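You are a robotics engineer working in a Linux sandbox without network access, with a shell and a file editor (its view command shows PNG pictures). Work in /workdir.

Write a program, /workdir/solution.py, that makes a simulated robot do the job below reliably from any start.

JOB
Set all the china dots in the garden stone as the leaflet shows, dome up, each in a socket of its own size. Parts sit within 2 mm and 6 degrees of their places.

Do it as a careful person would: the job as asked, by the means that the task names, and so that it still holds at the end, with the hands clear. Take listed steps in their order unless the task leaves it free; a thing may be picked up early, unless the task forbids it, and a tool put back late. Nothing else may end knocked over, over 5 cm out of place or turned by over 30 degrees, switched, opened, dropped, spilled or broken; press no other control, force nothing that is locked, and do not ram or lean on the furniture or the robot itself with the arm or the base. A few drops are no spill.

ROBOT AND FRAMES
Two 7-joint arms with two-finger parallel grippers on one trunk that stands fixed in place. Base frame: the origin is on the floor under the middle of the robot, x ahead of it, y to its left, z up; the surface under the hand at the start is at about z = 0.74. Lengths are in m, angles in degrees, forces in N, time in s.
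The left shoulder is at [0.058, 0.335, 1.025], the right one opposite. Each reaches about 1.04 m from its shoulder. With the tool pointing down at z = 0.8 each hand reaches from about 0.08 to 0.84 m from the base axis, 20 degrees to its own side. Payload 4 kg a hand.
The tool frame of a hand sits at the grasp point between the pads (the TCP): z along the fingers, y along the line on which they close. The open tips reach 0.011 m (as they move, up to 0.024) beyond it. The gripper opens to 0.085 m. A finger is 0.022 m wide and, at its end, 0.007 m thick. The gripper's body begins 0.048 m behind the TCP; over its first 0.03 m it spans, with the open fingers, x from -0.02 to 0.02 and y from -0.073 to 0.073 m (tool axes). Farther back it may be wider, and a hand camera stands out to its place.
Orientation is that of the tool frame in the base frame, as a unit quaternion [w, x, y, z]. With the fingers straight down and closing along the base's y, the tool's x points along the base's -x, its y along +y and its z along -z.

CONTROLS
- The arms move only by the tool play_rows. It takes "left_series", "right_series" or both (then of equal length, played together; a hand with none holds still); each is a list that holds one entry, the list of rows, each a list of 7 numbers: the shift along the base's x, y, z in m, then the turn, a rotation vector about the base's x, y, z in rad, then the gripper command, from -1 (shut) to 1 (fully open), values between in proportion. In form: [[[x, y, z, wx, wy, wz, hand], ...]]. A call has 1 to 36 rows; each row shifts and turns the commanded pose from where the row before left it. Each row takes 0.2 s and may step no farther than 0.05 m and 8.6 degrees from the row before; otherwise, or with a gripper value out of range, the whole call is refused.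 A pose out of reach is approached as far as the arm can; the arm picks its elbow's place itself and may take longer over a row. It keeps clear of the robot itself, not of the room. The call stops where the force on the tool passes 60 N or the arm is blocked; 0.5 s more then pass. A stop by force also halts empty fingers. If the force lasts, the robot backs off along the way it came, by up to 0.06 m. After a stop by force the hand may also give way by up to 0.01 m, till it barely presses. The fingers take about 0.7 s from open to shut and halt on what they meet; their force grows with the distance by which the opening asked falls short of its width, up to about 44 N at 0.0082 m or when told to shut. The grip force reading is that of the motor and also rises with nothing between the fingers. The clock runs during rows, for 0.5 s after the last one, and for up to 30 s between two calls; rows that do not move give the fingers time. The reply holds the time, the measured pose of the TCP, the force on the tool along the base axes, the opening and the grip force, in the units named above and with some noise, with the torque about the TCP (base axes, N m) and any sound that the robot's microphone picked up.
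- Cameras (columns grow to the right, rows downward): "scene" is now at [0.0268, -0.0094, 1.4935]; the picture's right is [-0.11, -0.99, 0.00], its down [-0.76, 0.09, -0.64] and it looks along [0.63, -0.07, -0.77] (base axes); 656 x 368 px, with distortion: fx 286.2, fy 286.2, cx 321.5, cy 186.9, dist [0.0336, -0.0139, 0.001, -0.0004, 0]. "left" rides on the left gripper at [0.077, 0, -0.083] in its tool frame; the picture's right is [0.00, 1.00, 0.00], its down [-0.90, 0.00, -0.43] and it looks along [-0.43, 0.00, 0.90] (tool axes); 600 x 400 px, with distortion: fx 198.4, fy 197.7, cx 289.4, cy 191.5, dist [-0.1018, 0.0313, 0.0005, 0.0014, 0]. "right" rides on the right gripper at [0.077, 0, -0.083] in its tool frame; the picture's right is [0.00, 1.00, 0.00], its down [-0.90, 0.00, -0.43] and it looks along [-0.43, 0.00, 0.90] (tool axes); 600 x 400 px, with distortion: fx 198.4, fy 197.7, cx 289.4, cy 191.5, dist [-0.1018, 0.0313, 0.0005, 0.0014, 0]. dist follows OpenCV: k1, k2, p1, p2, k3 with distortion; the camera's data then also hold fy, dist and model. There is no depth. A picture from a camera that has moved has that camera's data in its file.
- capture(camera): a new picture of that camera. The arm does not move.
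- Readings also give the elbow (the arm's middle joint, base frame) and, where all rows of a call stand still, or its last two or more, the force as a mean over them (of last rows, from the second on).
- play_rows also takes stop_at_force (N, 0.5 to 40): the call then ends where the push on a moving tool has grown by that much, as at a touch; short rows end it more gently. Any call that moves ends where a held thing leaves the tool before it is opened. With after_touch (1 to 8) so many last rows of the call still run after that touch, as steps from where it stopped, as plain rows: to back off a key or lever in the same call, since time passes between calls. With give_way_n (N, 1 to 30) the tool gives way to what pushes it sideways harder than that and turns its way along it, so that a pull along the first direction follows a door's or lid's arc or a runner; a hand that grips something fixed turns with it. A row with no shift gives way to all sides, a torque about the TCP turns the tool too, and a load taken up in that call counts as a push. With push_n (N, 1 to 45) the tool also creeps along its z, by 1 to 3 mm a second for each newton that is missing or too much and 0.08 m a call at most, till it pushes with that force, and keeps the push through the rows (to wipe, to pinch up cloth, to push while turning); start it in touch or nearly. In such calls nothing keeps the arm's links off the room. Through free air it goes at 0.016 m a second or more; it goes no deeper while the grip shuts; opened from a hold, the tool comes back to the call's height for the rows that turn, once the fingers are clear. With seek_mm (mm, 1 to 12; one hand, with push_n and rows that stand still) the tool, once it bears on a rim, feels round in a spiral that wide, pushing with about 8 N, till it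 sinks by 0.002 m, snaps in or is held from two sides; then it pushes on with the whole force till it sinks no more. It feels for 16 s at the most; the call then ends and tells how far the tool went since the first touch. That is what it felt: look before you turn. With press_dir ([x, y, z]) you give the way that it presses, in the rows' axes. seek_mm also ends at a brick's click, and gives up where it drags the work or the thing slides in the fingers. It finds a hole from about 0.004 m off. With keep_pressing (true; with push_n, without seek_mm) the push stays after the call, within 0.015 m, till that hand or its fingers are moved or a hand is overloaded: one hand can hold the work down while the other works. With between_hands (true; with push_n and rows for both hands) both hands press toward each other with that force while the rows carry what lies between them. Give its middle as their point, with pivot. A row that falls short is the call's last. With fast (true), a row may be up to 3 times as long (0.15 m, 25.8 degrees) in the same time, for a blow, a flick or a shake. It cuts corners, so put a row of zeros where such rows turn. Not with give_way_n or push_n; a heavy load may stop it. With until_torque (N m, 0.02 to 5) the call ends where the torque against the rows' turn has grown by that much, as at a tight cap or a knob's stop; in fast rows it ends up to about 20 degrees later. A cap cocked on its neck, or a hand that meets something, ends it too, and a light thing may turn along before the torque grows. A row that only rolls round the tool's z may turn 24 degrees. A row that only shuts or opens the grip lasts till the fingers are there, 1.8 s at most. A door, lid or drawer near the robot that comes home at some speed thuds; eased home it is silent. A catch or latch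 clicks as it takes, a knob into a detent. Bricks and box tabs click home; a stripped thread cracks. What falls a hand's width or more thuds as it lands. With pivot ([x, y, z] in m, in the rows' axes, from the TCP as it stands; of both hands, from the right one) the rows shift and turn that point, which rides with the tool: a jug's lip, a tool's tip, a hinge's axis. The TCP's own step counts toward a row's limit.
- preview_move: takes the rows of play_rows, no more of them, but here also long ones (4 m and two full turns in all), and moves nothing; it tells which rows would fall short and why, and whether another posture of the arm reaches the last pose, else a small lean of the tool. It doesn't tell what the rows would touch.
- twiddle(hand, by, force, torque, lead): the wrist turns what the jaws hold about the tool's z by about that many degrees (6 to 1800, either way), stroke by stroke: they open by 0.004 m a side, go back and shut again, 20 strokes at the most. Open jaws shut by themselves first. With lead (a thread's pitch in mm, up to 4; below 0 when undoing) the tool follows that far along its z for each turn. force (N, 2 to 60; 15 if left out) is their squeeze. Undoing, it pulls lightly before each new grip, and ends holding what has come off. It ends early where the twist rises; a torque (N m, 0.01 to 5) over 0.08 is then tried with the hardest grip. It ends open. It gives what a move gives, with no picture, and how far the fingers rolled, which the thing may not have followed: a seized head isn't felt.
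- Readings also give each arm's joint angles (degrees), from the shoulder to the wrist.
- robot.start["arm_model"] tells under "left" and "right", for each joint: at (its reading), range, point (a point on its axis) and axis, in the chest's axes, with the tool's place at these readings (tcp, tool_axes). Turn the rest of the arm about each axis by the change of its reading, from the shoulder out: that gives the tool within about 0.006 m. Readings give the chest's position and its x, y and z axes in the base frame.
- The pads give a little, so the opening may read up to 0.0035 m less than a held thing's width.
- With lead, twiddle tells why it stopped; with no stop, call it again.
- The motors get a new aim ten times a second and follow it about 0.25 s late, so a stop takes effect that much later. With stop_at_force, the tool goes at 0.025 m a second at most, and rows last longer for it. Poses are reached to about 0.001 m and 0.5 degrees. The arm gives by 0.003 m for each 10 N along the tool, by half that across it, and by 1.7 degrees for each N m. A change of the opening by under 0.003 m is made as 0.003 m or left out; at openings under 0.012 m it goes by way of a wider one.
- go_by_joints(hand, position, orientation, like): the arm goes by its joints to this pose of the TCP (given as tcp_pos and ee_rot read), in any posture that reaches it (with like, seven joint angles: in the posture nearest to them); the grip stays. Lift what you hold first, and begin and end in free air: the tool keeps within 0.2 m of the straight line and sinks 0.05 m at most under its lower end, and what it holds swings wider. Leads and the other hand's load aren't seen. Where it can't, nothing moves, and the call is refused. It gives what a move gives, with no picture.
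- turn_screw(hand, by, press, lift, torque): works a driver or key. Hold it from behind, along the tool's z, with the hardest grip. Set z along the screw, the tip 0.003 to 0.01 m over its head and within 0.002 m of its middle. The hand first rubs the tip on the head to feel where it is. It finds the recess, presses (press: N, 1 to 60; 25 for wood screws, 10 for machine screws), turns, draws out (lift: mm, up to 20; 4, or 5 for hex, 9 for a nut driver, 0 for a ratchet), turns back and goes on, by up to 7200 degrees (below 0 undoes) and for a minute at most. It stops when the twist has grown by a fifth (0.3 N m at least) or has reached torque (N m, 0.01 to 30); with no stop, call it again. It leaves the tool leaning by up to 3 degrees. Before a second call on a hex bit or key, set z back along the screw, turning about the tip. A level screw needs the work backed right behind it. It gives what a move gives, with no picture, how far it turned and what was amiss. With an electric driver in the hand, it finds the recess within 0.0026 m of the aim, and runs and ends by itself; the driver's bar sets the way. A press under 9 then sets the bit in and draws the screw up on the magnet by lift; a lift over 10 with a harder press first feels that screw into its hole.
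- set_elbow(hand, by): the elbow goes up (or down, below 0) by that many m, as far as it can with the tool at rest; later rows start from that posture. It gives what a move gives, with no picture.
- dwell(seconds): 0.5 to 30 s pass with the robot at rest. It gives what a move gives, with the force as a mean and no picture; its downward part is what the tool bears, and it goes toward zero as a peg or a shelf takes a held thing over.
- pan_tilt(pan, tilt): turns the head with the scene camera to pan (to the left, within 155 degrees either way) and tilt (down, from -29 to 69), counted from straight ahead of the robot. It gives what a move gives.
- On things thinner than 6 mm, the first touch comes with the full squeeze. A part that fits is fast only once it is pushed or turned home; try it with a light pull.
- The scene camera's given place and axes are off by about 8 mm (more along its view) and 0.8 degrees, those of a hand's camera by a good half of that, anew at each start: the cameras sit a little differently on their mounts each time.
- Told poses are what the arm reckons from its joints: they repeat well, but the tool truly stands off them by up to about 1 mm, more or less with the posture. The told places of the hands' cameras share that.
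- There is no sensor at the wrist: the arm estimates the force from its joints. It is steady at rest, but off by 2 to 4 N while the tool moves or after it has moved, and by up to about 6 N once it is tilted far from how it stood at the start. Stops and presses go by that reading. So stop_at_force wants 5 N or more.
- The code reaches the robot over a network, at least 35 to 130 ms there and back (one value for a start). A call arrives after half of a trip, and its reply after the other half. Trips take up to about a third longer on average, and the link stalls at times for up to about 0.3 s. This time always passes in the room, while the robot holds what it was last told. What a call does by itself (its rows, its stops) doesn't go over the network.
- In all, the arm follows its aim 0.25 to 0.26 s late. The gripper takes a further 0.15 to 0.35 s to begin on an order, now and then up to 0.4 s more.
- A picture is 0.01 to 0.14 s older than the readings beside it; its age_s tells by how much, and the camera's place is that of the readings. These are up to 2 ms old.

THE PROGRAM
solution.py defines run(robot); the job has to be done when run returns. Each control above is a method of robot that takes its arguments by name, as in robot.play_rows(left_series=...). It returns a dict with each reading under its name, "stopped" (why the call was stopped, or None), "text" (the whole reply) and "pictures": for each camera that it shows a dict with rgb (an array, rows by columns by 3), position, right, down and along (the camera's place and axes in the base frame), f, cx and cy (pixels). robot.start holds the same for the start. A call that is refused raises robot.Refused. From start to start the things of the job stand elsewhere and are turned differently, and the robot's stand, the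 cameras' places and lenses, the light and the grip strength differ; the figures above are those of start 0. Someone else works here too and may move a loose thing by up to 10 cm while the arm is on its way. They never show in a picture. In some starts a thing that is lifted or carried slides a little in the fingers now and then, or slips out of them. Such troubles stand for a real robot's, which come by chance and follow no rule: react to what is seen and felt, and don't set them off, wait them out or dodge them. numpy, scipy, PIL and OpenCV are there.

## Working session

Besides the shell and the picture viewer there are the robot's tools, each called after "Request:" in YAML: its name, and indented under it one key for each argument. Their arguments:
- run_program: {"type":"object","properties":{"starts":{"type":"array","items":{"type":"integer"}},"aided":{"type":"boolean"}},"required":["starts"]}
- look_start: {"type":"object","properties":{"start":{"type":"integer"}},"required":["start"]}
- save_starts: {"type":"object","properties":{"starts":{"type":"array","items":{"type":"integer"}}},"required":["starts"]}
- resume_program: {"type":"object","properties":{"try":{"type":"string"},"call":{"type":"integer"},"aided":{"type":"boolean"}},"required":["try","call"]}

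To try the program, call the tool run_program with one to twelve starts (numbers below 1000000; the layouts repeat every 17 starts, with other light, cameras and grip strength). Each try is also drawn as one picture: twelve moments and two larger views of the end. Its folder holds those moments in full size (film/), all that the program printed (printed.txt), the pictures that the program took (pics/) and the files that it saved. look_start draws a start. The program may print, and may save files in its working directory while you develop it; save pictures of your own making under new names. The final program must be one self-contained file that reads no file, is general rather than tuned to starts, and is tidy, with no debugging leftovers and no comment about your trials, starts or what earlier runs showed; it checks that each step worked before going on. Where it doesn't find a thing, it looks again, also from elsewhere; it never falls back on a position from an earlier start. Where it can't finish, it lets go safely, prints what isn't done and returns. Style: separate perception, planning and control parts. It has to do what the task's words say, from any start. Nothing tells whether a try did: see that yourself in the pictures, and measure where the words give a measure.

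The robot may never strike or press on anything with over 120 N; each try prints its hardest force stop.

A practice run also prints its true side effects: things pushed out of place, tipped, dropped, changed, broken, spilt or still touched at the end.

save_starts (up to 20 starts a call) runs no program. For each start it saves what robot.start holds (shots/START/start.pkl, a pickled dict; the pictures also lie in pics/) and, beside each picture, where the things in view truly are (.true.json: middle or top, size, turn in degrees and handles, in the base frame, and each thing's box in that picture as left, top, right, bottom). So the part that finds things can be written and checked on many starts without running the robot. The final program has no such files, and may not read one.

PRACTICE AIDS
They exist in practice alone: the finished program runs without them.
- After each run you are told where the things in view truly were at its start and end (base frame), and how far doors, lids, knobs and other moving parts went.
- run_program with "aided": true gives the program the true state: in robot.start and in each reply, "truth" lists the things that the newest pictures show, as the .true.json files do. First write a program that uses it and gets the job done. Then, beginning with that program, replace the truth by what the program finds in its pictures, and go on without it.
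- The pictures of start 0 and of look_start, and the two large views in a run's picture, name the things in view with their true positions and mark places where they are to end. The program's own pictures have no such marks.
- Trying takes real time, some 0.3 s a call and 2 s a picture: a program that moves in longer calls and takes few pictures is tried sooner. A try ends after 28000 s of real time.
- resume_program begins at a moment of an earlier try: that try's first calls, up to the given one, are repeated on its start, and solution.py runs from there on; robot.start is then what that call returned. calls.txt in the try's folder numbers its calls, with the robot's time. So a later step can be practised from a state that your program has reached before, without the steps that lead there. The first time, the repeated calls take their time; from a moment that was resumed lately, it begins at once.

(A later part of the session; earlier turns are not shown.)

```bash
cd /workdir && cat src/c_dots.py
```

```text
# ---- the dots ------------------------------------------------------------------------

def blueness(view):
    """Blue against yellow, whatever the light: china lies between the wood and the stone."""
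    logs = np.log(cv2.GaussianBlur(view.rgb, (0, 0), 0.6) + 4.0)
    return logs[..., 2] - 0.5 * (logs[..., 0] + logs[..., 1])


@dataclass(eq=False)
class Sighting:
    """A white blob in a view that may be a dot."""
    view: View
    place: np.ndarray
    radius: float

    @property
    def slant(self):
        return float(self.view.slant(self.place))

    @property
    def doubt(self):
        """Grows with the distance and the slant that the blob is seen from."""
        return float(np.linalg.norm(self.place - self.view.origin) * np.hypot(1.0, self.slant))

    def miss(self, point):
        """How far a point lies from the line of sight."""
        return float(np.linalg.norm(np.cross(unit(self.place - self.view.origin), point - self.view.origin)))


PITCH = 1.25 * MM
STEEPEST_SLANT = 1.25


def rectified(view, z):
    """A grid on the level z under the camera: (points, their pixels, slants, whether seen well)."""
    foot = np.array([*view.origin[:2], z])
    grid = level_grid(foot, min(STEEPEST_SLANT * (view.origin[2] - z) + 0.03, 0.36), PITCH)
    pixels = view.project(grid)
    return grid, pixels, view.slant(grid), view.shows(pixels)


def disc_kernel(diameter):
    return cv2.getStructuringElement(cv2.MORPH_ELLIPSE, (2 * round(diameter / PITCH / 2) + 1,) * 2)


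def sight_dots_on_wood(view, bench):
    """Blobs that are whiter than the wood round them."""
    grid, pixels, slant, seen = rectified(view, bench.stone.origin[2] - BOARD_BELOW_STONE + 0.015)
    blue = sample(blueness(view), pixels)
    light = np.log(np.maximum(sample(view.grey, pixels), 8.0))
    local = bench.frame.to_local(grid)
    stone_top = np.array([[*(STONE_HALF * heading(a)[:2]), 0.0] for a in range(0, 360, 10)])
    stone = bench.stone.to_base(np.vstack([stone_top, stone_top - BOARD_BELOW_STONE * UP]))
    wood = seen & in_box(local, TABLE, -0.012) & ~in_box(local, LEAFLET, -0.002) & view.without([stone]).shows(pixels, 0.0)
    blue = np.where(wood, blue, 1.0).astype(np.float32)
    ground = cv2.dilate(cv2.erode(cv2.GaussianBlur(blue, (0, 0), 0.8), disc_kernel(0.032)), disc_kernel(0.032))
    whiter = np.clip(blue - ground, 0.0, 0.4) * wood * (ground < 0.5)
    smooth = cv2.GaussianBlur(whiter, (0, 0), 3 * MM / PITCH)
    tops = (smooth >= cv2.dilate(smooth, disc_kernel(0.02))) & (smooth > 0.135) & (slant < STEEPEST_SLANT)
    sightings = []
    for i, j in zip(*np.nonzero(tops)):
        near = np.s_[max(i - 24, 0):i + 25, max(j - 24, 0):j + 25]
        mask = cv2.morphologyEx((whiter[near] > 0.45 * smooth[i, j]).astype(np.uint8), cv2.MORPH_OPEN, disc_kernel(0.006))
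        labels = cv2.connectedComponents(mask)[1]
        label = labels[i - near[0].start, j - near[1].start]
        if not label:
            continue
        blob = labels == label
        area = blob.sum() * PITCH ** 2
        sweep = 0.5 * SHANK * slant[i, j]
        radius = (np.sqrt(sweep ** 2 + np.pi * area) - sweep) / np.pi
        brighter = np.percentile(light[near][blob], 80) - np.median(light[near][wood[near]])
        place = grid[near][blob].mean(axis=0)
        known = any(np.linalg.norm(other.place - place) < 4 * MM for other in sightings)
        if 3 * MM < radius < 18 * MM and brighter > -0.12 and not known:
            sightings.append(Sighting(view, place, float(radius)))
    return sightings


def sight_dots_on_stone(view, bench):
    """Blobs that are white where the stone should be bare, or shaded where it should be even paint."""
    grid = level_grid(bench.stone.origin, STONE_HALF[1], PITCH)
    pixels, local = view.project(grid), bench.stone.to_local(grid)
    seen = view.without([dot_surface(bench.seated(socket)) for socket in bench.filled]).shows(pixels, 2.0)
    seen &= on_stone(local, -6 * MM) & (view.slant(grid) < STEEPEST_SLANT)
    bare = seen & ~in_discs(local, PAINTED_DISCS, PAINTED_DISCS[:, 2] + 2.5 * MM)
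    paint = seen & in_discs(local, PAINTED_DISCS, PAINTED_DISCS[:, 2] - 3 * MM)
    if bare.sum() < 1000:
        return []
    light, blue = np.log(np.maximum(sample(view.grey, pixels), 8.0)), sample(blueness(view), pixels)
    white = bare & (light > np.median(light[bare]) + 0.3) & (blue < np.median(blue[bare]) - 0.15)
    white = cv2.morphologyEx(white.astype(np.uint8), cv2.MORPH_OPEN, disc_kernel(0.004))
    lightest = cv2.dilate(light * paint, disc_kernel(0.024))
    shaded = paint & (cv2.erode(np.where(lightest > 0, lightest, 9), disc_kernel(0.024)) - light > 0.1)
    count, labels = cv2.connectedComponents(cv2.dilate(white | shaded, disc_kernel(0.007)))
    sightings = []
    for label in range(1, count):
        blob = grid[(labels == label) & (white | shaded).astype(bool)]
        if len(blob) * PITCH ** 2 > 30 * MM ** 2:
            middle, radius = cv2.minEnclosingCircle((blob[:, :2] / MM).astype(np.float32))
            place = view.on_level(view.project(np.append(middle, blob[0, 2] / MM) * MM), bench.stone.origin[2] + 0.012)
            sightings.append(Sighting(view, place, 0.75 * radius * MM))
    return sightings


def dot_surface(dot):
    """Rings of points on a dot."""
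    angles = np.linspace(0, 2 * np.pi, 36, endpoint=False)[:, None]
    first, second = across(dot.axis)
    circle = np.cos(angles) * first + np.sin(angles) * second
    return np.vstack([dot.middle + up * dot.axis + wide * circle for up, wide in dot.profile().T[1:]])


def silhouette(view, surface, count=48):
    """Evenly spread points of a convex surface on its outline: (points, outward normals in the picture)."""
    pixels = view.project(surface)
    corners = cv2.convexHull(pixels.astype(np.float32), returnPoints=False)[:, 0]
    corners = np.append(corners, corners[0])
    sides = np.diff(pixels[corners], axis=0)
    run = np.concatenate([[0.0], np.cumsum(np.linalg.norm(sides, axis=1))])
    at = (np.arange(count) + 0.5) / count * run[-1]
    side = np.searchsorted(run, at) - 1
    part = ((at - run[side]) / (run[side + 1] - run[side]))[:, None]
    points = surface[corners[side]] * (1 - part) + surface[corners[side + 1]] * part
    normals = unit(sides[side])[:, ::-1] * [1.0, -1.0]
    return points, normals * np.sign(np.sum(normals * (pixels[corners[side]] - pixels.mean(axis=0))))


COARSE = (1.5, 1.7, 5.0, 0.25)
class Patch:
    """The part of a view round a place, to be compared with drawings of a dot.

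    A drawing is a mix of shading layers in front of a smooth ground; both are fitted to the picture.
    """
    # China's sides take on the ground's colour: each layer's usual share of the first one, and its spread.
    SHARES = np.array([0.0, -0.65, 0.0, 0.0, 0.0, 0.0, 0.0, 0.15])
    SPREADS = np.array([10.0, 0.25, 0.2, 0.2, 0.25, 0.15, 0.15, 0.2])
    STIFF = 8.0

    def __init__(self, view, place, floor, fine=True):
        self.eye, self.floor = view.origin, floor
        grain, self.softness, self.ground_blur, tolerance = (0.5, 0.92, 2.0, 0.12) if fine else COARSE
        centre, beside = view.project(place), np.array(across(unit(place - view.origin)))
        half = round(24 * np.linalg.norm(view.project(place + MM * beside) - centre, axis=1).max())
        pixels = np.round(centre) + np.stack(np.meshgrid(*[np.arange(-half, half + 1.0)] * 2), axis=-1)
        self.seen = view.shows(pixels, 1.5).astype(np.float32)[..., None]
        rgb = cv2.GaussianBlur(sample(view.rgb, pixels), (0, 0), grain)
        yellow, blue = rgb[..., :2].mean(axis=2), rgb[..., 2]
        image = np.dstack([yellow, 3.0 * np.median(yellow) * blue / (yellow + 8.0)])
        ring = self.seen * (np.abs(np.linalg.norm(pixels - centre, axis=2, keepdims=True) / half - 0.7) < 0.15) + 1e-6
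        ground = np.sum(image * ring, axis=(0, 1)) / ring.sum()
        noise = tolerance * np.percentile(self.seen[..., 0] * np.linalg.norm(image - ground, axis=2), 97) + 0.1
        self.image = ((image - ground) / noise).astype(np.float32)
        departures = (np.eye(8) - np.outer(self.SHARES, np.eye(8)[0])) * tolerance / self.SPREADS[:, None]
        self.stiffness = self.STIFF * departures.T @ departures
        self.usual = np.outer(np.eye(8)[1], [-0.17 * ground[0] / noise, 0.0])
        self.rays = cv2.resize(view.rays(pixels).astype(np.float32), None, fx=1 + fine, fy=1 + fine)

    def draw(self, dot, radius):
        """The dot's shading layers, by casting rays at the paraboloids through its rings; the first is its mask."""
        frame = np.column_stack([*across(dot.axis), dot.axis])
        eye = (self.eye - dot.middle) @ frame
        near = self.rays @ unit(dot.middle - self.eye) > 1 - 0.5 * ((radius + 7 * MM) / np.linalg.norm(eye)) ** 2
        rays = self.rays[near] @ frame
        heights, radii = dot.profile(radius)
        flare = np.diff(radii ** 2) / np.diff(heights)
        a = rays[:, 0] ** 2 + rays[:, 1] ** 2 + 1e-9
        b = rays[:, :2] @ eye[:2] - np.outer(flare / 2, rays[:, 2])
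        c = eye[:2] @ eye[:2] - radii[:-1] ** 2 - flare * (eye[2] - heights[:-1])
        root = np.sqrt(np.maximum(b * b - np.outer(c, a), 0.0))
        enter, leave = (-b - root) / a, (-b + root) / a
        points = eye + rays * enter.max(axis=0)[:, None]
        up = points @ frame[2]
        hit = (enter.max(axis=0) < leave.min(axis=0)) & (dot.middle[2] + up > self.floor - 0.5 * MM)
        x, y, z = frame @ unit(np.column_stack([2 * points[hit, :2], -flare[enter[:, hit].argmax(axis=0)]])).T
        near[near] = hit
        layers = np.zeros((*near.shape, 8), np.float32)
        layers[near] = np.column_stack([np.ones(len(z)), 1 - z, x, y, z * (1 - z), x * z, y * z, up[hit] / SHANK * (1 - z)])
        return layers

    def soften(self, layers):
        return cv2.GaussianBlur(cv2.resize(layers, self.seen.shape[:2], interpolation=cv2.INTER_AREA), (0, 0), self.softness)

    def ground(self, images, bare, weight):
        """The smooth ground that best accounts for images where it is bare."""
        sums = cv2.GaussianBlur(weight * bare * np.dstack([bare, images]), (0, 0), self.ground_blur)
        return sums[..., 1:] / (sums[..., :1] + 1e-3)

    def mix(self, layers, images, weight, pull=0.0):
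        """The mix of the layers that best accounts for images."""
        weighted = (layers * weight).reshape(-1, layers.shape[2]).T
        return np.linalg.solve(weighted @ layers.reshape(weighted.shape[1], -1) + self.stiffness,
                               weighted @ images.reshape(weighted.shape[1], -1) + pull).astype(np.float32)

    def compare(self, dot, radius, nudged=()):
        """How a drawing differs from the picture: (cost at each pixel, the dot's mask, normal equations).

        The equations are for steps in the ways that nudged shows: for each, a (dot, radius) back and ahead.
        """
        layers = self.soften(self.draw(dot, radius))
        bare, both, weight = 1 - layers[..., :1], np.dstack([self.image, layers]), self.seen
        for _ in range(2):
            grounds = self.ground(both, bare, weight)
            image, shades = np.split(both - bare * grounds, [2], axis=2)
            shading = self.mix(shades, image, weight, self.stiffness @ self.usual)
            misses = image - shades @ shading
            square = np.sum(misses ** 2, axis=2, keepdims=True)
            weight = self.seen / (1 + square)
        oddness = np.trace((shading - self.usual).T @ self.stiffness @ (shading - self.usual))
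        costs = self.seen * np.log1p(square) + oddness * (1 - bare) / (np.sum(1 - bare) + 1e-3)
        if not nudged:
            return costs, 1 - bare, None
        paint = np.column_stack([shading, np.eye(8, dtype=np.float32)[0]])
        behind = grounds[..., :2] - grounds[..., 2:] @ shading
        changes = [self.soften((self.draw(*ahead) - self.draw(*back)) @ paint / 2) for back, ahead in nudged]
        slopes = np.dstack([change[..., :2] - change[..., 2:] * behind for change in changes])
        slopes -= bare * self.ground(slopes, bare, weight)
        left, right = (terms.reshape(-1, terms.shape[2] // 2, 2) for terms in
                       (slopes * weight, np.dstack([slopes - shades @ self.mix(shades, slopes, weight), misses])))
        return costs, 1 - bare, np.tensordot(left, right, axes=([0, 2], [0, 2]))

    def likeness(self, dot):
        """How much of what stands out from the ground in a dot's place is accounted for by that dot, up to 1."""
        costs, mask, _ = self.compare(dot, dot.radius)
        without = self.compare(replace(dot, middle=dot.middle - UP), dot.radius)[0]
        seen = np.sum(mask * self.seen) / (np.sum(mask) + 1.0)
        return float(min(1.3 * seen, 1.0) * np.sum(without - costs) / (np.sum(without[mask > 0.02]) + 10.0))


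# How far a dot may stray from a first guess: its middle (x, y, z in mm), its axis (sideways and
# upward, in degrees) and its radius (mm). NUDGES are small steps in the same terms.
STANDING, LYING = (9, 9, 0.7, 0, 0, 3), (9, 9, 0.7, 30, 0, 3)
ON_ITS_DOME, COCKED = (9, 9, 0.7, 20, 20, 3), (9, 9, 6, 40, 40, 3)
NUDGES = np.array([0.6, 0.6, 0.6, 3.0, 3.0, 0.4])
LEAST_LIKENESS = 0.4


@dataclass
class DotFit:
    """An account of a dot that rests on a level ground in one of the ways above."""
    dot: Dot
    radius: float                       # as it is seen, which need not be that of its size
    ground: float
    rest: tuple
    above: float = 0.0                  # how far it is seen over that ground
    cost: float = np.inf
    likeness: float = 0.0               # in the view where it is least

    @classmethod
    def in_line(cls, sighting, ground, axis, rest):
        """A first guess, with the dot's bright upper part in the line of sight."""
        radius, upper = float(np.clip(sighting.radius, RADII[-1], RADII[0])), 0.4 * SHANK * abs(axis[2])
        eye, ray = sighting.view.origin, sighting.place - sighting.view.origin
        middle = eye + ray * (resting_height(ground, axis, radius) + upper - eye[2]) / ray[2] - upper * UP
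        return cls(Dot(middle, axis, 0), radius, ground, rest)

    def end_for_end(self):
        dot = replace(self.dot, middle=self.dot.middle + 0.25 * self.radius * self.dot.axis, axis=-self.dot.axis)
        return replace(self, dot=dot, rest=ON_ITS_DOME if self.rest is STANDING else self.rest)

    def is_like(self, other):
        return (self.ground, self.rest) == (other.ground, other.rest) and abs(self.dot.axis @ other.dot.axis) > 0.94

    def refined(self, patches, rounds=8, sized=False):
        """This account, moved till its drawing best matches all patches; if sized, with the radius of its size."""
        sideways, upward = across(self.dot.axis)

        def dot_at(y):
            axis = unit(self.dot.axis + np.tan(np.radians(y[3])) * sideways + np.tan(np.radians(y[4])) * upward)
            radius = max(y[5], 4.0) * MM
            middle = y[:3] * MM + resting_height(self.ground, axis, radius) * UP
            return Dot(middle, axis, int(np.abs(RADII - radius).argmin())), radius

        def cost_at(y):
            return sum(patch.compare(*dot_at(y))[0].sum() for patch in patches) + prior @ ((y - home) / NUDGES)[free] ** 2

        home = np.array([*self.dot.middle[:2], 0.0, 0.0, 0.0, self.dot.radius if sized else self.radius]) / MM
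        free = np.nonzero(self.rest[:5] if sized else self.rest)[0]
        nudges, prior = np.diag(NUDGES)[free], 30.0 * (NUDGES[free] / np.take(self.rest, free)) ** 2
        x = home + self.above / MM * np.eye(6)[2]
        cost = cost_at(x)
        for _ in range(rounds):
            nudged = [(dot_at(x - nudge), dot_at(x + nudge)) for nudge in nudges]
            equations = sum(patch.compare(*dot_at(x), nudged)[2] for patch in patches)
            step = np.linalg.solve(equations[:, :-1] + np.diag(prior), equations[:, -1] - prior * ((x - home) / NUDGES)[free])
            trials = [x + np.clip(times * step, -6.0, 6.0) @ nudges for times in (1.0, 2.5)]
            lower, better = min(((cost_at(trial), trial) for trial in trials), key=lambda entry: entry[0])
            gain = cost - lower
            if gain > 0.0:
                cost, x = lower, better
            if gain < 2.0:
                break
        return DotFit(*dot_at(x), self.ground, self.rest, x[2] * MM, float(cost))


def gleam(view, dot):
    """Evidence (-1 to 2) that a dot's upper end is its dome: that mirrors the lamps, while the foot looks even."""
    x, y, _ = level_grid(np.zeros(3), 0.7, 0.08).reshape(-1, 3).T
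    x, y = (part[np.hypot(x, y) < 0.68] for part in (x, y))
    end = dot.middle + dot.axis * (SHANK / 2 + 0.3 * dot.radius if dot.axis[2] > 0 else -SHANK / 2)
    pixels = view.project(end + dot.radius * np.column_stack([x, y]) @ np.array(across(dot.axis)))
    light = sample(cv2.GaussianBlur(view.grey, (0, 0), 0.5), pixels[:, None])[:, 0]
    smooth = np.column_stack([x ** 0, x, y, x * x, x * y, y * y])
    uneven = np.std(light - smooth @ np.linalg.lstsq(smooth, light, rcond=None)[0]) / (light.mean() + 8.0)
    overexposed = light.mean() > 230.0
    return float(np.clip((uneven - 0.011) / 0.006, 0.0 if overexposed else -1.0, 2.0) * view.shows(pixels, 1.0).all())


def likeliest(fits, views):
    """The fit that matches best, with the gleam of an upper end counted in. A cocked dot has to be plain."""
    def odds(fit):
        shine = np.round(0.7 * fit.dot.axis[2]) * sum(gleam(view, fit.dot) for view in views)
        return fit.cost - 15.0 * shine + 50.0 * len(views) * (fit.rest is COCKED)

    return min(fits, key=odds)


def is_white(view, bench, dot):
    """Whether the top of a dot on the stone is nearly as light as the stone's paint."""
    top = sample(view.grey, view.project(level_grid(dot.middle + SHANK / 2 * UP, 3 * MM, MM)))
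    paint = sample(view.grey, view.project(bench.stone.to_base(RIM_POINTS - 3 * MM * RIM_OUTWARD))[:, None])
    return np.median(top) > 0.3 * np.percentile(paint, 75)


def first_guesses(bench, sighting):
    """The ways that a sighted dot may stand or lie, also in or across a socket."""
    grounds = bench.heights_near(sighting.place)
    ways = [(ground, UP, STANDING) for ground in grounds]
    ways += [(ground, heading(angle), LYING) for ground in grounds for angle in range(0, 180, 45)]
    if bench.socket_at(sighting.place, 20 * MM) is not None:
        ways.append((grounds[0] - SOCKET_DEPTH, UP, STANDING))
        ways += [(grounds[0] - SOCKET_DEPTH / 2, unit(heading(angle) + 0.8 * UP), COCKED) for angle in range(0, 360, 45)]
    return [DotFit.in_line(sighting, *way) for way in ways]


def fit_dot(bench, sighting, views):
    """The best account of a sighted dot in these views: its size, its place, and how it stands or lies.

    It takes two views to tell that a dot stands on its dome.
    """
    def ranked(fits):
        return sorted(fits, key=lambda fit: fit.cost)

    floor = bench.heights_near(sighting.place)[0]
    coarse, fine = ([Patch(view, sighting.place, floor, detail) for view in views] for detail in (False, True))
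    rough = []
    for fit in ranked(guess.refined(coarse, 6) for guess in first_guesses(bench, sighting)):
        if sum(other.rest is fit.rest for other in rough) < 2 and not any(fit.is_like(other) for other in rough):
            rough.append(fit)
    rough += [fit.end_for_end().refined(coarse, 3) for fit in rough if len(views) > 1 or fit.rest is not STANDING]
    fine_ = ranked(fit.refined(fine) for fit in rough)
    fits = [fit.refined(fine, 4, sized=True) for fit in fine_[:4]]
    best = likeliest(fits, views)
    extra = None
    if len(views) > 1:
        extra = replace(best, rest=COCKED).refined(coarse, sized=True).refined(fine, sized=True)
        best = likeliest([best, extra], views)
    best.likeness = min(patch.likeness(best.dot) for patch in coarse)
    best.all = (rough, fine_, fits, fine, extra)
    return best


def update_dots(bench, views):
    """Bring the list of loose dots up to date with what the views show; returns their sightings."""
    sightings = [s for view in views for s in sight_dots_on_wood(view, bench) + sight_dots_on_stone(view, bench)]
    sightings.sort(key=lambda s: s.doubt)

    def gone(dot):
        in_plain_view = any(view.slant(dot.middle) < 0.8 and view.shows(view.project(dot.middle), 20.0) for view in views)
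        return in_plain_view and all(s.miss(dot.middle) > 12 * MM for s in sightings)

    bench.loose = [dot for dot in bench.loose if not gone(dot)]
    for sighting in sightings:
        known = min(bench.loose, key=lambda dot: sighting.miss(dot.middle), default=None)
        if known and sighting.miss(known.middle) > known.radius + 4 * MM:
            known = None
        whole = sighting.view.shows(sighting.view.project(sighting.place), 15.0)
        if known and (sighting.doubt > 0.85 * known.doubt or not whole):
            continue
        alike = [s.view for s in sightings if s.miss(sighting.place) < 12 * MM and s.doubt < 1.5 * sighting.doubt]
        fit = fit_dot(bench, sighting, alike[:2])
        others = [dot for dot in bench.dots() if dot is not known]
        if fit.likeness > LEAST_LIKENESS and all(np.linalg.norm(fit.dot.middle - dot.middle) > 11 * MM for dot in others):
            if known is None:
                known = fit.dot
                bench.loose.append(known)
            known.become(fit.dot, sighting.doubt if whole else np.inf)
    return sightings


def foot_offset(view, dot, way):
    """How far along a level way a held dot's foot is seen from where it should be; None if it isn't seen.

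    The dark mouth of a socket has to lie behind the foot.
    """
    points, normals = silhouette(view, dot_surface(dot), 72)
    on_foot = ((points - dot.foot) @ dot.axis < 1.2 * FOOT_CHAMFER) & view.shows(view.project(points), 1.5)
    if on_foot.sum() < 5:
        return None
    shifts = np.arange(-6.0, 6.01, 0.1) * MM
    pixels = view.project(points[on_foot] + shifts[:, None, None] * way)
    inside, outside = (np.log(sample(view.grey, pixels + side * normals[on_foot]).clip(0) + 8.0) for side in (-0.7, 0.7))
    falls = np.clip(inside - outside, -0.2, 1.0).mean(axis=1)
    return float(shifts[falls.argmax()]) if falls.max() > 0.12 else None


def sits_in_socket(views, bench, socket):
    """Whether views show a dot in this socket, straight, fully down and with its dome up."""
    seated, top = bench.seated(socket), bench.stone.origin[2]
    others = [dot_surface(bench.seated(other)) for other in bench.filled - {socket}]
    views = [view.without(others) for view in views]
    coarse, patches = ([Patch(view, seated.middle + SHANK / 4 * UP, top, fine) for view in views] for fine in (False, True))
    guess = DotFit(seated, seated.radius, top - SOCKET_DEPTH, STANDING)
    upright, inverted = (fit.refined(coarse, sized=True).refined(patches, sized=True) for fit in (guess, guess.end_for_end()))
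    inverted.cost += 45.0 * len(views)
    dot = likeliest([upright, inverted], views).dot
    sits_in_socket.all = ([upright,inverted], coarse[0].likeness(dot), gleam(views[0], upright.dot), gleam(views[0], inverted.dot), is_white(views[0], bench, dot))
    return (bench.seat_of(dot) == socket and all(patch.likeness(dot) > LEAST_LIKENESS for patch in coarse)
            and all(is_white(view, bench, dot) for view in views))
```

```bash
cd /workdir && cat src/d_plan.py src/e_arm.py
```

```text
# ======================================================================================
# Planning
# ======================================================================================

TIP_CLEARANCE = 2.0 * MM                # between the finger tips and what lies under them
LEAST_GAP, EASY_GAP = 1.0 * MM, 5.0 * MM
PICK_PLAY, RELEASE_PLAY = 4.5 * MM, 2.5 * MM    # of each finger round a dot
LEAN_RANGE = (-60.0, 40.0)
UPRIGHT = 8.0                           # a dot that is tilted less counts as standing


# ---- what a pose asks of the arm, and how near it comes to things --------------------

def strain(bench, hand, pose):
    """A cost for the arm's posture at a pose; infinite beyond its reach or the wrist's travel, or near the wall."""
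    side, pointing = OUTWARD[hand], pose.axes[:, 2]
    to_wrist = pose.position - TCP_TO_WRIST * pointing - SHOULDERS[hand]
    span, way = np.linalg.norm(to_wrist), azimuth(to_wrist)
    turn = side * (pose.yaw - way)
    if not (0.3 < span < 0.724 and -75.0 < side * way < 60.0 and -20.0 < turn < 300.0):
        return np.inf
    line = to_wrist / span
    along = (span ** 2 + UPPER_ARM ** 2 - FOREARM ** 2) / (2 * span)
    aside = side * heading(way + 90.0)
    swivel = 16.0 - 0.15 * turn - 40.0 * pointing @ aside
    upward, outward, _ = heading(swivel) * np.sqrt(UPPER_ARM ** 2 - along ** 2)
    elbow = along * line + upward * unit(UP - line * line[2]) + outward * aside
    forearm = to_wrist - elbow
    roll = turn + wrapped(side * azimuth(forearm @ pose.axes * [-1, -1, 0]) - turn)
    from_wall = bench.frame.to_local(SHOULDERS[hand] + elbow)[1] - SIDE_WALL_Y
    if not (25.0 < angle_between(forearm, pointing) < 108.0 and 16.0 < roll < 320.0 and from_wall > 0.11):
        return np.inf
    return (0.004 * abs(roll - 40.0) + 0.03 * abs(pose.lean) + span + 15 * max(span - 0.69, 0.0)
            + 20 * max(0.15 - from_wall, 0.0))


def prism_gap(beside, above):
    """The distance from a prism, given those from its sides and from its end; below 0 inside."""
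    return np.hypot(np.maximum(beside, 0.0), np.maximum(above, 0.0)) + np.minimum(np.maximum(beside, above), 0.0)


def box_gap(local, box):
    x, y = local[..., 0], local[..., 1]
    return prism_gap(np.maximum(box[0] - x, x - box[1]), np.maximum(box[2] - y, y - box[3]))


def stone_gap(local):
    return (np.linalg.norm(local[..., :2] / STONE_HALF, axis=-1) - 1.0) * STONE_HALF[0]


def dot_clearance(dots, points):
    """How near points come to any of these dots."""
    least = np.inf
    for dot in dots:
        near = points[np.abs(points - dot.middle).max(axis=1) < 0.03] - dot.middle
        if len(near):
            along = near @ dot.axis
            beside = np.linalg.norm(near - np.outer(along, dot.axis), axis=1) - dot.radius
            least = min(least, prism_gap(beside, np.maximum(-along, along - DOME_RISE * dot.radius) - SHANK / 2).min())
    return least


def clearance(bench, points, but=None):
    """How near points come to anything but one dot. Heights are well known, so they count triple."""
    local, height = bench.frame.to_local(points), points[:, 2] - bench.stone.origin[2]
    gaps = [3 * (height + TABLE_BELOW_STONE),
            prism_gap(box_gap(local, BOARD), 3 * (height + BOARD_BELOW_STONE)),
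            prism_gap(stone_gap(bench.stone.to_local(points)), 3 * height),
            prism_gap(box_gap(local - np.outer(height + TABLE_BELOW_STONE, [LEAFLET_SLOPE, 0, 0]), LEAFLET),
                      height - LEAFLET_HEIGHT),
            np.minimum(local[:, 1] - SIDE_WALL_Y, TABLE[1] - local[:, 0]) - 0.035]
    dots = [dot for dot in bench.dots() if dot is not but]
    return min(dot_clearance(dots, points[height < 0.06]), *(gap.min() for gap in gaps))


def best_pose(bench, hand, offers, points, but=None):
    """Of (extra cost, pose) offers, the best one that is in reach and clear: (cost, pose or None)."""
    best = (np.inf, None)
    for cost, pose in sorted(((extra + strain(bench, hand, pose), pose) for extra, pose in offers), key=lambda o: o[0]):
        if cost >= best[0]:
            break
        gap = clearance(bench, pose.to_base(points), but)
        cost += 0.5 * max(EASY_GAP - gap, 0.0) / MM
        if gap > LEAST_GAP and cost < best[0]:
            best = (cost, pose)
    return best


def nearer_hand(place):
    return "left" if place[1] > 0 else "right"


def yaws_round(hand, place, pitch):
    return azimuth(place - SHOULDERS[hand]) + OUTWARD[hand] * np.arange(0.0, 320.0, pitch)


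# ---- ways through the air, and places to look from -----------------------------------

def travel_height(bench):
    """The TCP's height at which the fingers and a held dot pass over all dots."""
    tops = [dot.middle[2] + 14 * MM for dot in bench.loose]
    return max(tops + [bench.stone.origin[2] + 15 * MM]) + 43 * MM


def raised(bench, pose):
    return pose.at_height(max(pose.position[2], travel_height(bench)))


def route(bench, hand, start, goal):
    """Poses that lead from start to above goal: straight if that is safe, else by the open middle."""
    start, goal = raised(bench, start), raised(bench, goal)
    points = hand_points(0.02, 0.02)
    count = int(max(np.linalg.norm(goal.position - start.position) / 0.04, abs(goal.yaw - start.yaw) / 15)) + 2
    between = [start.towards(goal, k / count) for k in range(1, count)]
    if all(strain(bench, hand, pose) < np.inf and clearance(bench, pose.to_base(points)) > LEAST_GAP for pose in between):
        return [start, goal]

    def in_the_open(pose):
        local = bench.frame.to_local(pose.position)
        away = bench.frame.to_base(np.clip(local, [-1, SIDE_WALL_Y + 0.2, -1], [LEAFLET[0] - 0.15, 1, 1])) - SHOULDERS[hand]
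        away[:2] *= np.clip(np.hypot(*away[:2]), 0.38, 0.64) / np.hypot(*away[:2])
        return Pose(SHOULDERS[hand] + away, pose.yaw)

    return [start, in_the_open(start), in_the_open(goal), goal]


def camera_pose(bench, hand, place, turn=20.0, lean=0.0):
    """A pose with the camera at a place, or as near to it on the robot's side as can be; else None."""
    way = azimuth(place - SHOULDERS[hand])
    offers = [(100 * abs(back), raised(bench, Pose.bringing(CAMERA_IN_TOOL, place - back * heading(way),
                                                            way + OUTWARD[hand] * turn, lean)))
              for back in np.arange(-0.1, 0.2, 0.01)]
    return best_pose(bench, hand, offers, hand_points(0.02, 0.02))[1]


def look_pose(bench, hand, target, unlike=None, height=0.16):
    """A pose that sees a target as steeply as can be, and from elsewhere than the pose unlike; else None."""
    offers = []
    for lean, yaw, back in product((0, 15, -15, 30, -30), yaws_round(hand, target, 15), (0.0, 0.04, 0.08, 0.12)):
        pose = raised(bench, Pose.bringing(CAMERA_IN_TOOL, target + height * UP - back * heading(yaw), yaw, lean))
        ray = target - pose.to_base(CAMERA_IN_TOOL)
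        alike = 0.0 if unlike is None else 24.0 - angle_between(ray, target - unlike.to_base(CAMERA_IN_TOOL))
        if -10.0 < angle_between(ray, -UP) - lean < 30.0:
            offers.append((20 * back + 0.2 * max(alike, 0.0), pose))
    return best_pose(bench, hand, offers, hand_points(0.02, 0.02))[1]


# ---- holds and transfers -------------------------------------------------------------

@dataclass
class Transfer:
    """One hand takes a dot at one pose and lets go of it at another."""
    hand: str
    pick: Pose
    put: Pose
    width: float                        # between the pads
    result: Dot
    socket: int | None
    cost: float


def holds(size, lean, floors):
    """A few good ways to hold a dot by its shank, as (cost, the dot's middle in the tool's frame).

    lean is the tool's lean when the dot is upright. floors are pairs of a tilt of the dot (towards
    the camera's side) and the height over its foot that the fingers have to keep at that tilt.
    """
    ahead, up = (axis.ravel() * MM for axis in np.meshgrid(np.arange(-14, 14.1, 0.5), np.arange(-6, 26, 0.5)))
    allowed = np.ones(len(up), bool)
    for tilt, floor in floors:
        (cos, sin, _), corner = heading(tilt), FINGER_HALF_WIDTH * abs(heading(lean + tilt)[1])
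        allowed &= up * cos + ahead * sin - corner > floor - 0.1 * MM
    tips = np.column_stack([ahead, 0 * ahead, up])[allowed]
    axes = Pose(np.zeros(3), 0.0, lean).axes
    shank = (np.outer(np.arange(1.25, 19, 0.5) * MM, UP) - tips[:, None]) @ axes
    gripped = (np.abs(shank[..., 0]) < FINGER_HALF_WIDTH - 2.5 * MM) & (shank[..., 2] < -0.5 * MM)
    length = 0.5 * MM * gripped.sum(axis=1)
    middles = (SHANK / 2 * UP - tips) @ axes + tip_reach(2 * RADII[size]) * UP
    off_centre = np.abs(np.sum(shank[..., 0] * gripped, axis=1)) / np.maximum(gripped.sum(axis=1), 1)
    costs = (0.3 * np.maximum(0.012 - length, 0.0) + 0.04 * off_centre + 0.02 * middles[:, 2]) / MM
    found = []
    for index in np.argsort(costs):
        if length[index] < 4.5 * MM or len(found) == 4:
            break
        if all(np.linalg.norm(middles[index] - other) > 2.9 * MM for _, other in found):
            found.append((float(costs[index]), middles[index]))
    return found


@dataclass
class Goal:
    """Where a dot is to go. dome is the way that the dome is to point if the dot is to lie."""
    place: np.ndarray                   # on the surface, or in the socket's mouth
    socket: int | None = None
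    dome: float | None = None

    def dot(self, like):
        axis = UP if self.dome is None else heading(self.dome)
        ground = self.place[2] - (0.0 if self.socket is None else SOCKET_DEPTH)
        return replace(like, middle=np.array([*self.place[:2], resting_height(ground, axis, like.radius)]), axis=axis)


def attitudes(hand, dot):
    """The ways to set the closing line across a dot, as (its tilt towards the camera's side, yaws)."""
    yaws = yaws_round(hand, dot.middle, 5.0)
    if not UPRIGHT < dot.tilt < 180.0 - UPRIGHT:
        return [(180.0 * (dot.tilt > 90.0), yaws)]
    dome = azimuth(dot.axis)
    return [(sign * dot.tilt, dome + 90.0 * (1 + sign) + np.array([-720.0, -360.0, 0.0, 360.0])) for sign in (1, -1)]


def distrust(hand, dot, yaw, lean):
    """A cost for picks like those that have come to nothing."""
    return sum(2.0 * np.exp(-((yaw - pose.yaw) / 40.0) ** 2 - ((lean - pose.lean) / 15.0) ** 2)
               for used, pose in dot.failed if used == hand)


def transfers(bench, hand, dot, goals, leans):
    """Transfers by the shank from a dot's place to like goals, the tool leaning by one of leans at the pick."""
    width, found = 2 * dot.radius, []
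    results = [goal.dot(dot) for goal in goals]
    pick_floor = float(bench.height(dot.middle)) + TIP_CLEARANCE - dot.foot[2]
    if dot.tilt < UPRIGHT:
        pick_floor = max(pick_floor, SOCKET_DEPTH + TIP_CLEARANCE)
    for lean, (tilt, pick_yaws), way in product(leans, attitudes(hand, dot), range(2)):
        ends = [(goal, result, *attitudes(hand, result)[way]) for goal, result in zip(goals, results)
                if way < len(attitudes(hand, result))]
        if not ends or (found and abs(lean) > abs(found[0].pick.lean) + 20.0 - 10.0 * (dot.tilt < UPRIGHT)):
            continue
        put_tilt, put_floor = ends[0][2], goals[0].place[2] + TIP_CLEARANCE - results[0].foot[2]
        put_lean = wrapped(lean - tilt + put_tilt)
        if not LEAN_RANGE[0] <= put_lean <= LEAN_RANGE[1]:
            continue
        for hold_cost, middle in holds(dot.size, lean - tilt, [(tilt, pick_floor), (put_tilt, put_floor)]):
            offers = [(distrust(hand, dot, yaw, lean), Pose.bringing(middle, dot.middle, yaw, lean)) for yaw in pick_yaws]
            pick_cost, pick = best_pose(bench, hand, offers, hand_points(width, PICK_PLAY), dot)
            for goal, result, _, put_yaws in ends if pick else []:
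                offers = [(0.002 * abs(yaw - pick.yaw), Pose.bringing(middle, result.middle, yaw, put_lean))
                          for yaw in put_yaws]
                put_cost, put = best_pose(bench, hand, offers, hand_points(width, RELEASE_PLAY), dot)
                if put:
                    far_side = goal.socket is not None and (goal.place - bench.stone.origin)[1] * OUTWARD[hand] < 0
                    cost = hold_cost + pick_cost + put_cost + 1.0 * far_side
                    found.append(Transfer(hand, pick, put, width, result, goal.socket, cost))
    return found


def free_spots(bench, near, but, count=3):
    """Places on the wood with room round them, those nearest to a point first."""
    spots = level_grid(bench.frame.origin, 0.42, 0.02).reshape(-1, 3)
    local = bench.frame.to_local(spots)
    good = (in_box(local, TABLE, -0.12) & (local[:, 0] < 0.05) & (np.abs(box_gap(local, BOARD)) > 0.035)
            & (stone_gap(bench.stone.to_local(spots)) > 0.05))
    for dot in bench.loose:
        if dot is not but:
            good &= np.linalg.norm((spots - dot.middle)[:, :2], axis=1) > 0.065
    chosen = []
    for spot in sorted(spots[good], key=lambda spot: level_distance(spot, near)):
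        if len(chosen) < count and all(level_distance(spot, other) > 0.05 for other in chosen):
            chosen.append(np.array([*spot[:2], bench.height(spot)]))
    return chosen


def places_aside(bench, hand, pose, held):
    """Transfers that put a held dot down nearby, tilted as it is now."""
    dot, found = held.moved(pose.axes, pose.position), []
    for spot in free_spots(bench, dot.middle, None, 12):
        middle = np.array([*spot[:2], resting_height(spot[2], dot.axis, dot.radius)])
        offers = [(0.01 * abs(yaw - pose.yaw), Pose.bringing(held.middle, middle, yaw, pose.lean))
                  for yaw in yaws_round(hand, spot, 10.0)]
        cost, put = best_pose(bench, hand, offers, hand_points(2 * dot.radius, RELEASE_PLAY))
        if put and len(found) < 3:
            found.append(Transfer(hand, pose, put, 2 * dot.radius, held.moved(put.axes, put.position), None, cost))
    return found


def nearest_neighbour(bench, dot):
    """The loose dot that is most in the way of another, or None."""
    near = [other for other in bench.loose if other is not dot and level_distance(other.middle, dot.middle) < 0.08]
    return min(near, key=lambda other: level_distance(other.middle, dot.middle), default=None)


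SMALL_LEANS = (0, 5, -5, 10, -10, 15, -15, 20, -20, 25, -25, 30, -30)
HAND_OVER = np.array([0.45, 0.0, 0.0])


def options(bench, dot, hands, may_set):
    """Lists of transfers that bring a dot nearer to its socket, the most direct kind first."""
    def each_hand(goals_of, leans):
        found = [transfer for hand in hands for transfer in transfers(bench, hand, dot, goals_of(hand), leans)]
        return sorted(found, key=lambda transfer: transfer.cost)

    def lying(hand):
        spots = free_spots(bench, SHOULDERS[hand] + [0.57, -0.05 * OUTWARD[hand], 0.0], dot)
        return [Goal(spot, dome=azimuth(SHOULDERS[hand] - spot) + 15.0 * OUTWARD[hand]) for spot in spots]

    def standing(hand):
        return [Goal(spot) for spot in free_spots(bench, SHOULDERS[hand] + [0.42, -0.13 * OUTWARD[hand], 0.0], dot)]

    if dot.tilt < UPRIGHT:
        if may_set:
            sockets = [Goal(bench.stone.socket(socket), socket) for socket in bench.free_sockets(dot.size)]
            yield each_hand(lambda hand: sockets, SMALL_LEANS)
        spots = [spot for spot in free_spots(bench, HAND_OVER, dot) if level_distance(spot, dot.middle) > 0.04]
        yield each_hand(lambda hand: [Goal(spot) for spot in spots], SMALL_LEANS)
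    elif dot.tilt < 100.0:
        yield each_hand(standing, (35, -55) if dot.tilt > 70.0 else (0, 15, -15, 30, -30))
        yield each_hand(lying, (0, 15, -15, 30, -30))
    else:
        yield each_hand(lying, (35, -55))


# ======================================================================================
# Control
# ======================================================================================

PARKED = {hand: Pose(np.array([0.47, 0.35 * OUTWARD[hand], 0.98]), 30.0 * OUTWARD[hand]) for hand in HANDS}
PARKED_JOINTS = [-20.0, 21.0, -22.0, 97.0, 9.0, 63.0, 149.0]


class Arm:
    """One arm with its gripper and camera. It keeps track of the pose that the arm aims at."""

    ROW_TURN = 8.0
    MAX_ROWS = 36

    def __init__(self, robot, hand):
        self.robot, self.hand = robot, hand
        self.reading = robot.start
        self.mount = np.zeros(6)
        self.stone = None               # the stone's pose as this arm reckons it
        self.asked_opening = FULL_OPENING
        self.held = None                # the dot in the fingers, in the tool's frame
        self.aim_position, self.aim_axes = self.position, self.axes
        self.pose = self._measured_pose(0.0)

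    @property
    def position(self):
        return np.array(self.reading[self.hand + "_tcp_pos"], float)

    @property
    def axes(self):
        w, x, y, z = self.reading[self.hand + "_ee_rot"]
        return Rotation.from_quat([x, y, z, w]).as_matrix()

    @property
    def opening(self):
        return self.reading[self.hand + "_opening"]

    def look(self):
        """A picture, its camera placed by the tool's reading so that both share one frame."""
        picture = self.robot.capture(camera=self.hand)["pictures"][self.hand]
        view = View({**picture, "position": self.position + self.axes @ CAMERA_IN_TOOL}, self.mount)
        return view.without([self.position + solid @ self.axes.T for solid in gripper_solids(round(self.opening, 3))])

    def held_dot(self):
        """The dot in the fingers, in the base frame."""
        return self.held.moved(self.axes, self.position)

    def _measured_pose(self, near_yaw):
        axes = self.axes
        yaw = near_yaw + (azimuth(axes[:, 1]) - 90.0 - near_yaw + 180.0) % 360.0 - 180.0
        return Pose(self.position, yaw, float(np.degrees(np.arctan2(axes[:, 2] @ heading(yaw), -axes[2, 2]))))

    def _steps(self, path, row_length, row_turn):
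        steps, last = [], self.pose
        for pose in path:
            turn = np.hypot(pose.yaw - last.yaw, pose.lean - last.lean)
            count = int(np.ceil(max(np.linalg.norm(pose.position - last.position) / row_length, turn / row_turn, 1)))
            steps += [last.towards(pose, (k + 1) / count) for k in range(count)]
            last = pose
        return steps

    def _rows(self, steps):
        rows, position, axes = [], self.aim_position, self.aim_axes
        grip = 2 * self.asked_opening / FULL_OPENING - 1
        for step in steps:
            turn = Rotation.from_matrix(step.axes @ axes.T).as_rotvec()
            rows.append([float(value) for value in (*(step.position - position), *turn, grip)])
            position, axes = step.position, step.axes
        return rows

    def _play(self, rows, **options):
        self.reading = self.robot.play_rows(**{self.hand + "_series": [rows]}, **options)

    def _rest_where_it_is(self, near_yaw):
        self.aim_position, self.aim_axes = self.position, self.axes
        self.pose = self._measured_pose(near_yaw)

    def can_follow(self, path):
        """Whether the arm can take this path from where it is; nothing moves."""
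        reply = self.robot.preview_move(**{self.hand + "_series": [self._rows(self._steps(path, 0.5, 45.0))]})
        return "short" not in reply["text"]

    def move(self, *path, row_length=0.04):
        """Go through the poses in turn; returns whether the last one was reached."""
        steps = self._steps(path, row_length, self.ROW_TURN)
        steps.append(steps[-1])
        for first in range(0, len(steps), self.MAX_ROWS):
            part = steps[first:first + self.MAX_ROWS]
            self._play(self._rows(part))
            miss = self.position - part[-1].position
            twist = Rotation.from_matrix(self.axes @ part[-1].axes.T).as_rotvec()
            if self.reading["stopped"] or np.linalg.norm(miss) > 4 * MM or np.degrees(np.linalg.norm(twist)) > 2.5:
                nearest = min(part, key=lambda step: np.linalg.norm(step.axes - self.axes))
                self._rest_where_it_is(nearest.yaw)
                return False
            self.pose = part[-1]
            self.aim_position = self.pose.position + 0.25 * miss
            self.aim_axes = Rotation.from_rotvec(0.25 * twist).as_matrix() @ self.pose.axes
        return True

    def feel(self, pose, force):
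        """Go slowly and straight to a pose; returns whether a touch of this force ended the move."""
        start = self.pose
        steps = self._steps([pose], max(3 * MM, np.linalg.norm(pose.position - start.position) / 30), self.ROW_TURN)
        self._play(self._rows(steps), stop_at_force=force)
        line = pose.position - start.position
        touched = bool(self.reading["stopped"])
        part = (self.position - start.position) @ line / (line @ line) if touched else 1.0
        self.pose = start.towards(pose, part)
        self.aim_position, self.aim_axes = self.pose.position, steps[-1].axes
        return touched

    def set_opening(self, opening):
        """Drive the fingers to an opening (0 grips) and wait for them."""
        self.asked_opening = opening
        self._play([[0.0] * 6 + [2 * opening / FULL_OPENING - 1]])

    def seek(self, force, radius):
        """From a touch on a socket's rim, feel round for the socket and press down into it."""
        self._play([[0.0] * 6 + [-1.0]] * 2, push_n=force, seek_mm=radius / MM, press_dir=[0.0, 0.0, -1.0])
        self._rest_where_it_is(self.pose.yaw)

    def park(self):
        """Go to the arm's own side and take the usual posture there; returns whether that could be done."""
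        pose = PARKED[self.hand]
        x, y, z, w = Rotation.from_matrix(pose.axes).as_quat()
        try:
            self.reading = self.robot.go_by_joints(hand=self.hand, position=pose.position.tolist(),
                                                   orientation=[w, x, y, z], like=PARKED_JOINTS)
        except self.robot.Refused:
            return False
        self._rest_where_it_is(pose.yaw)
        return not self.reading["stopped"]
```

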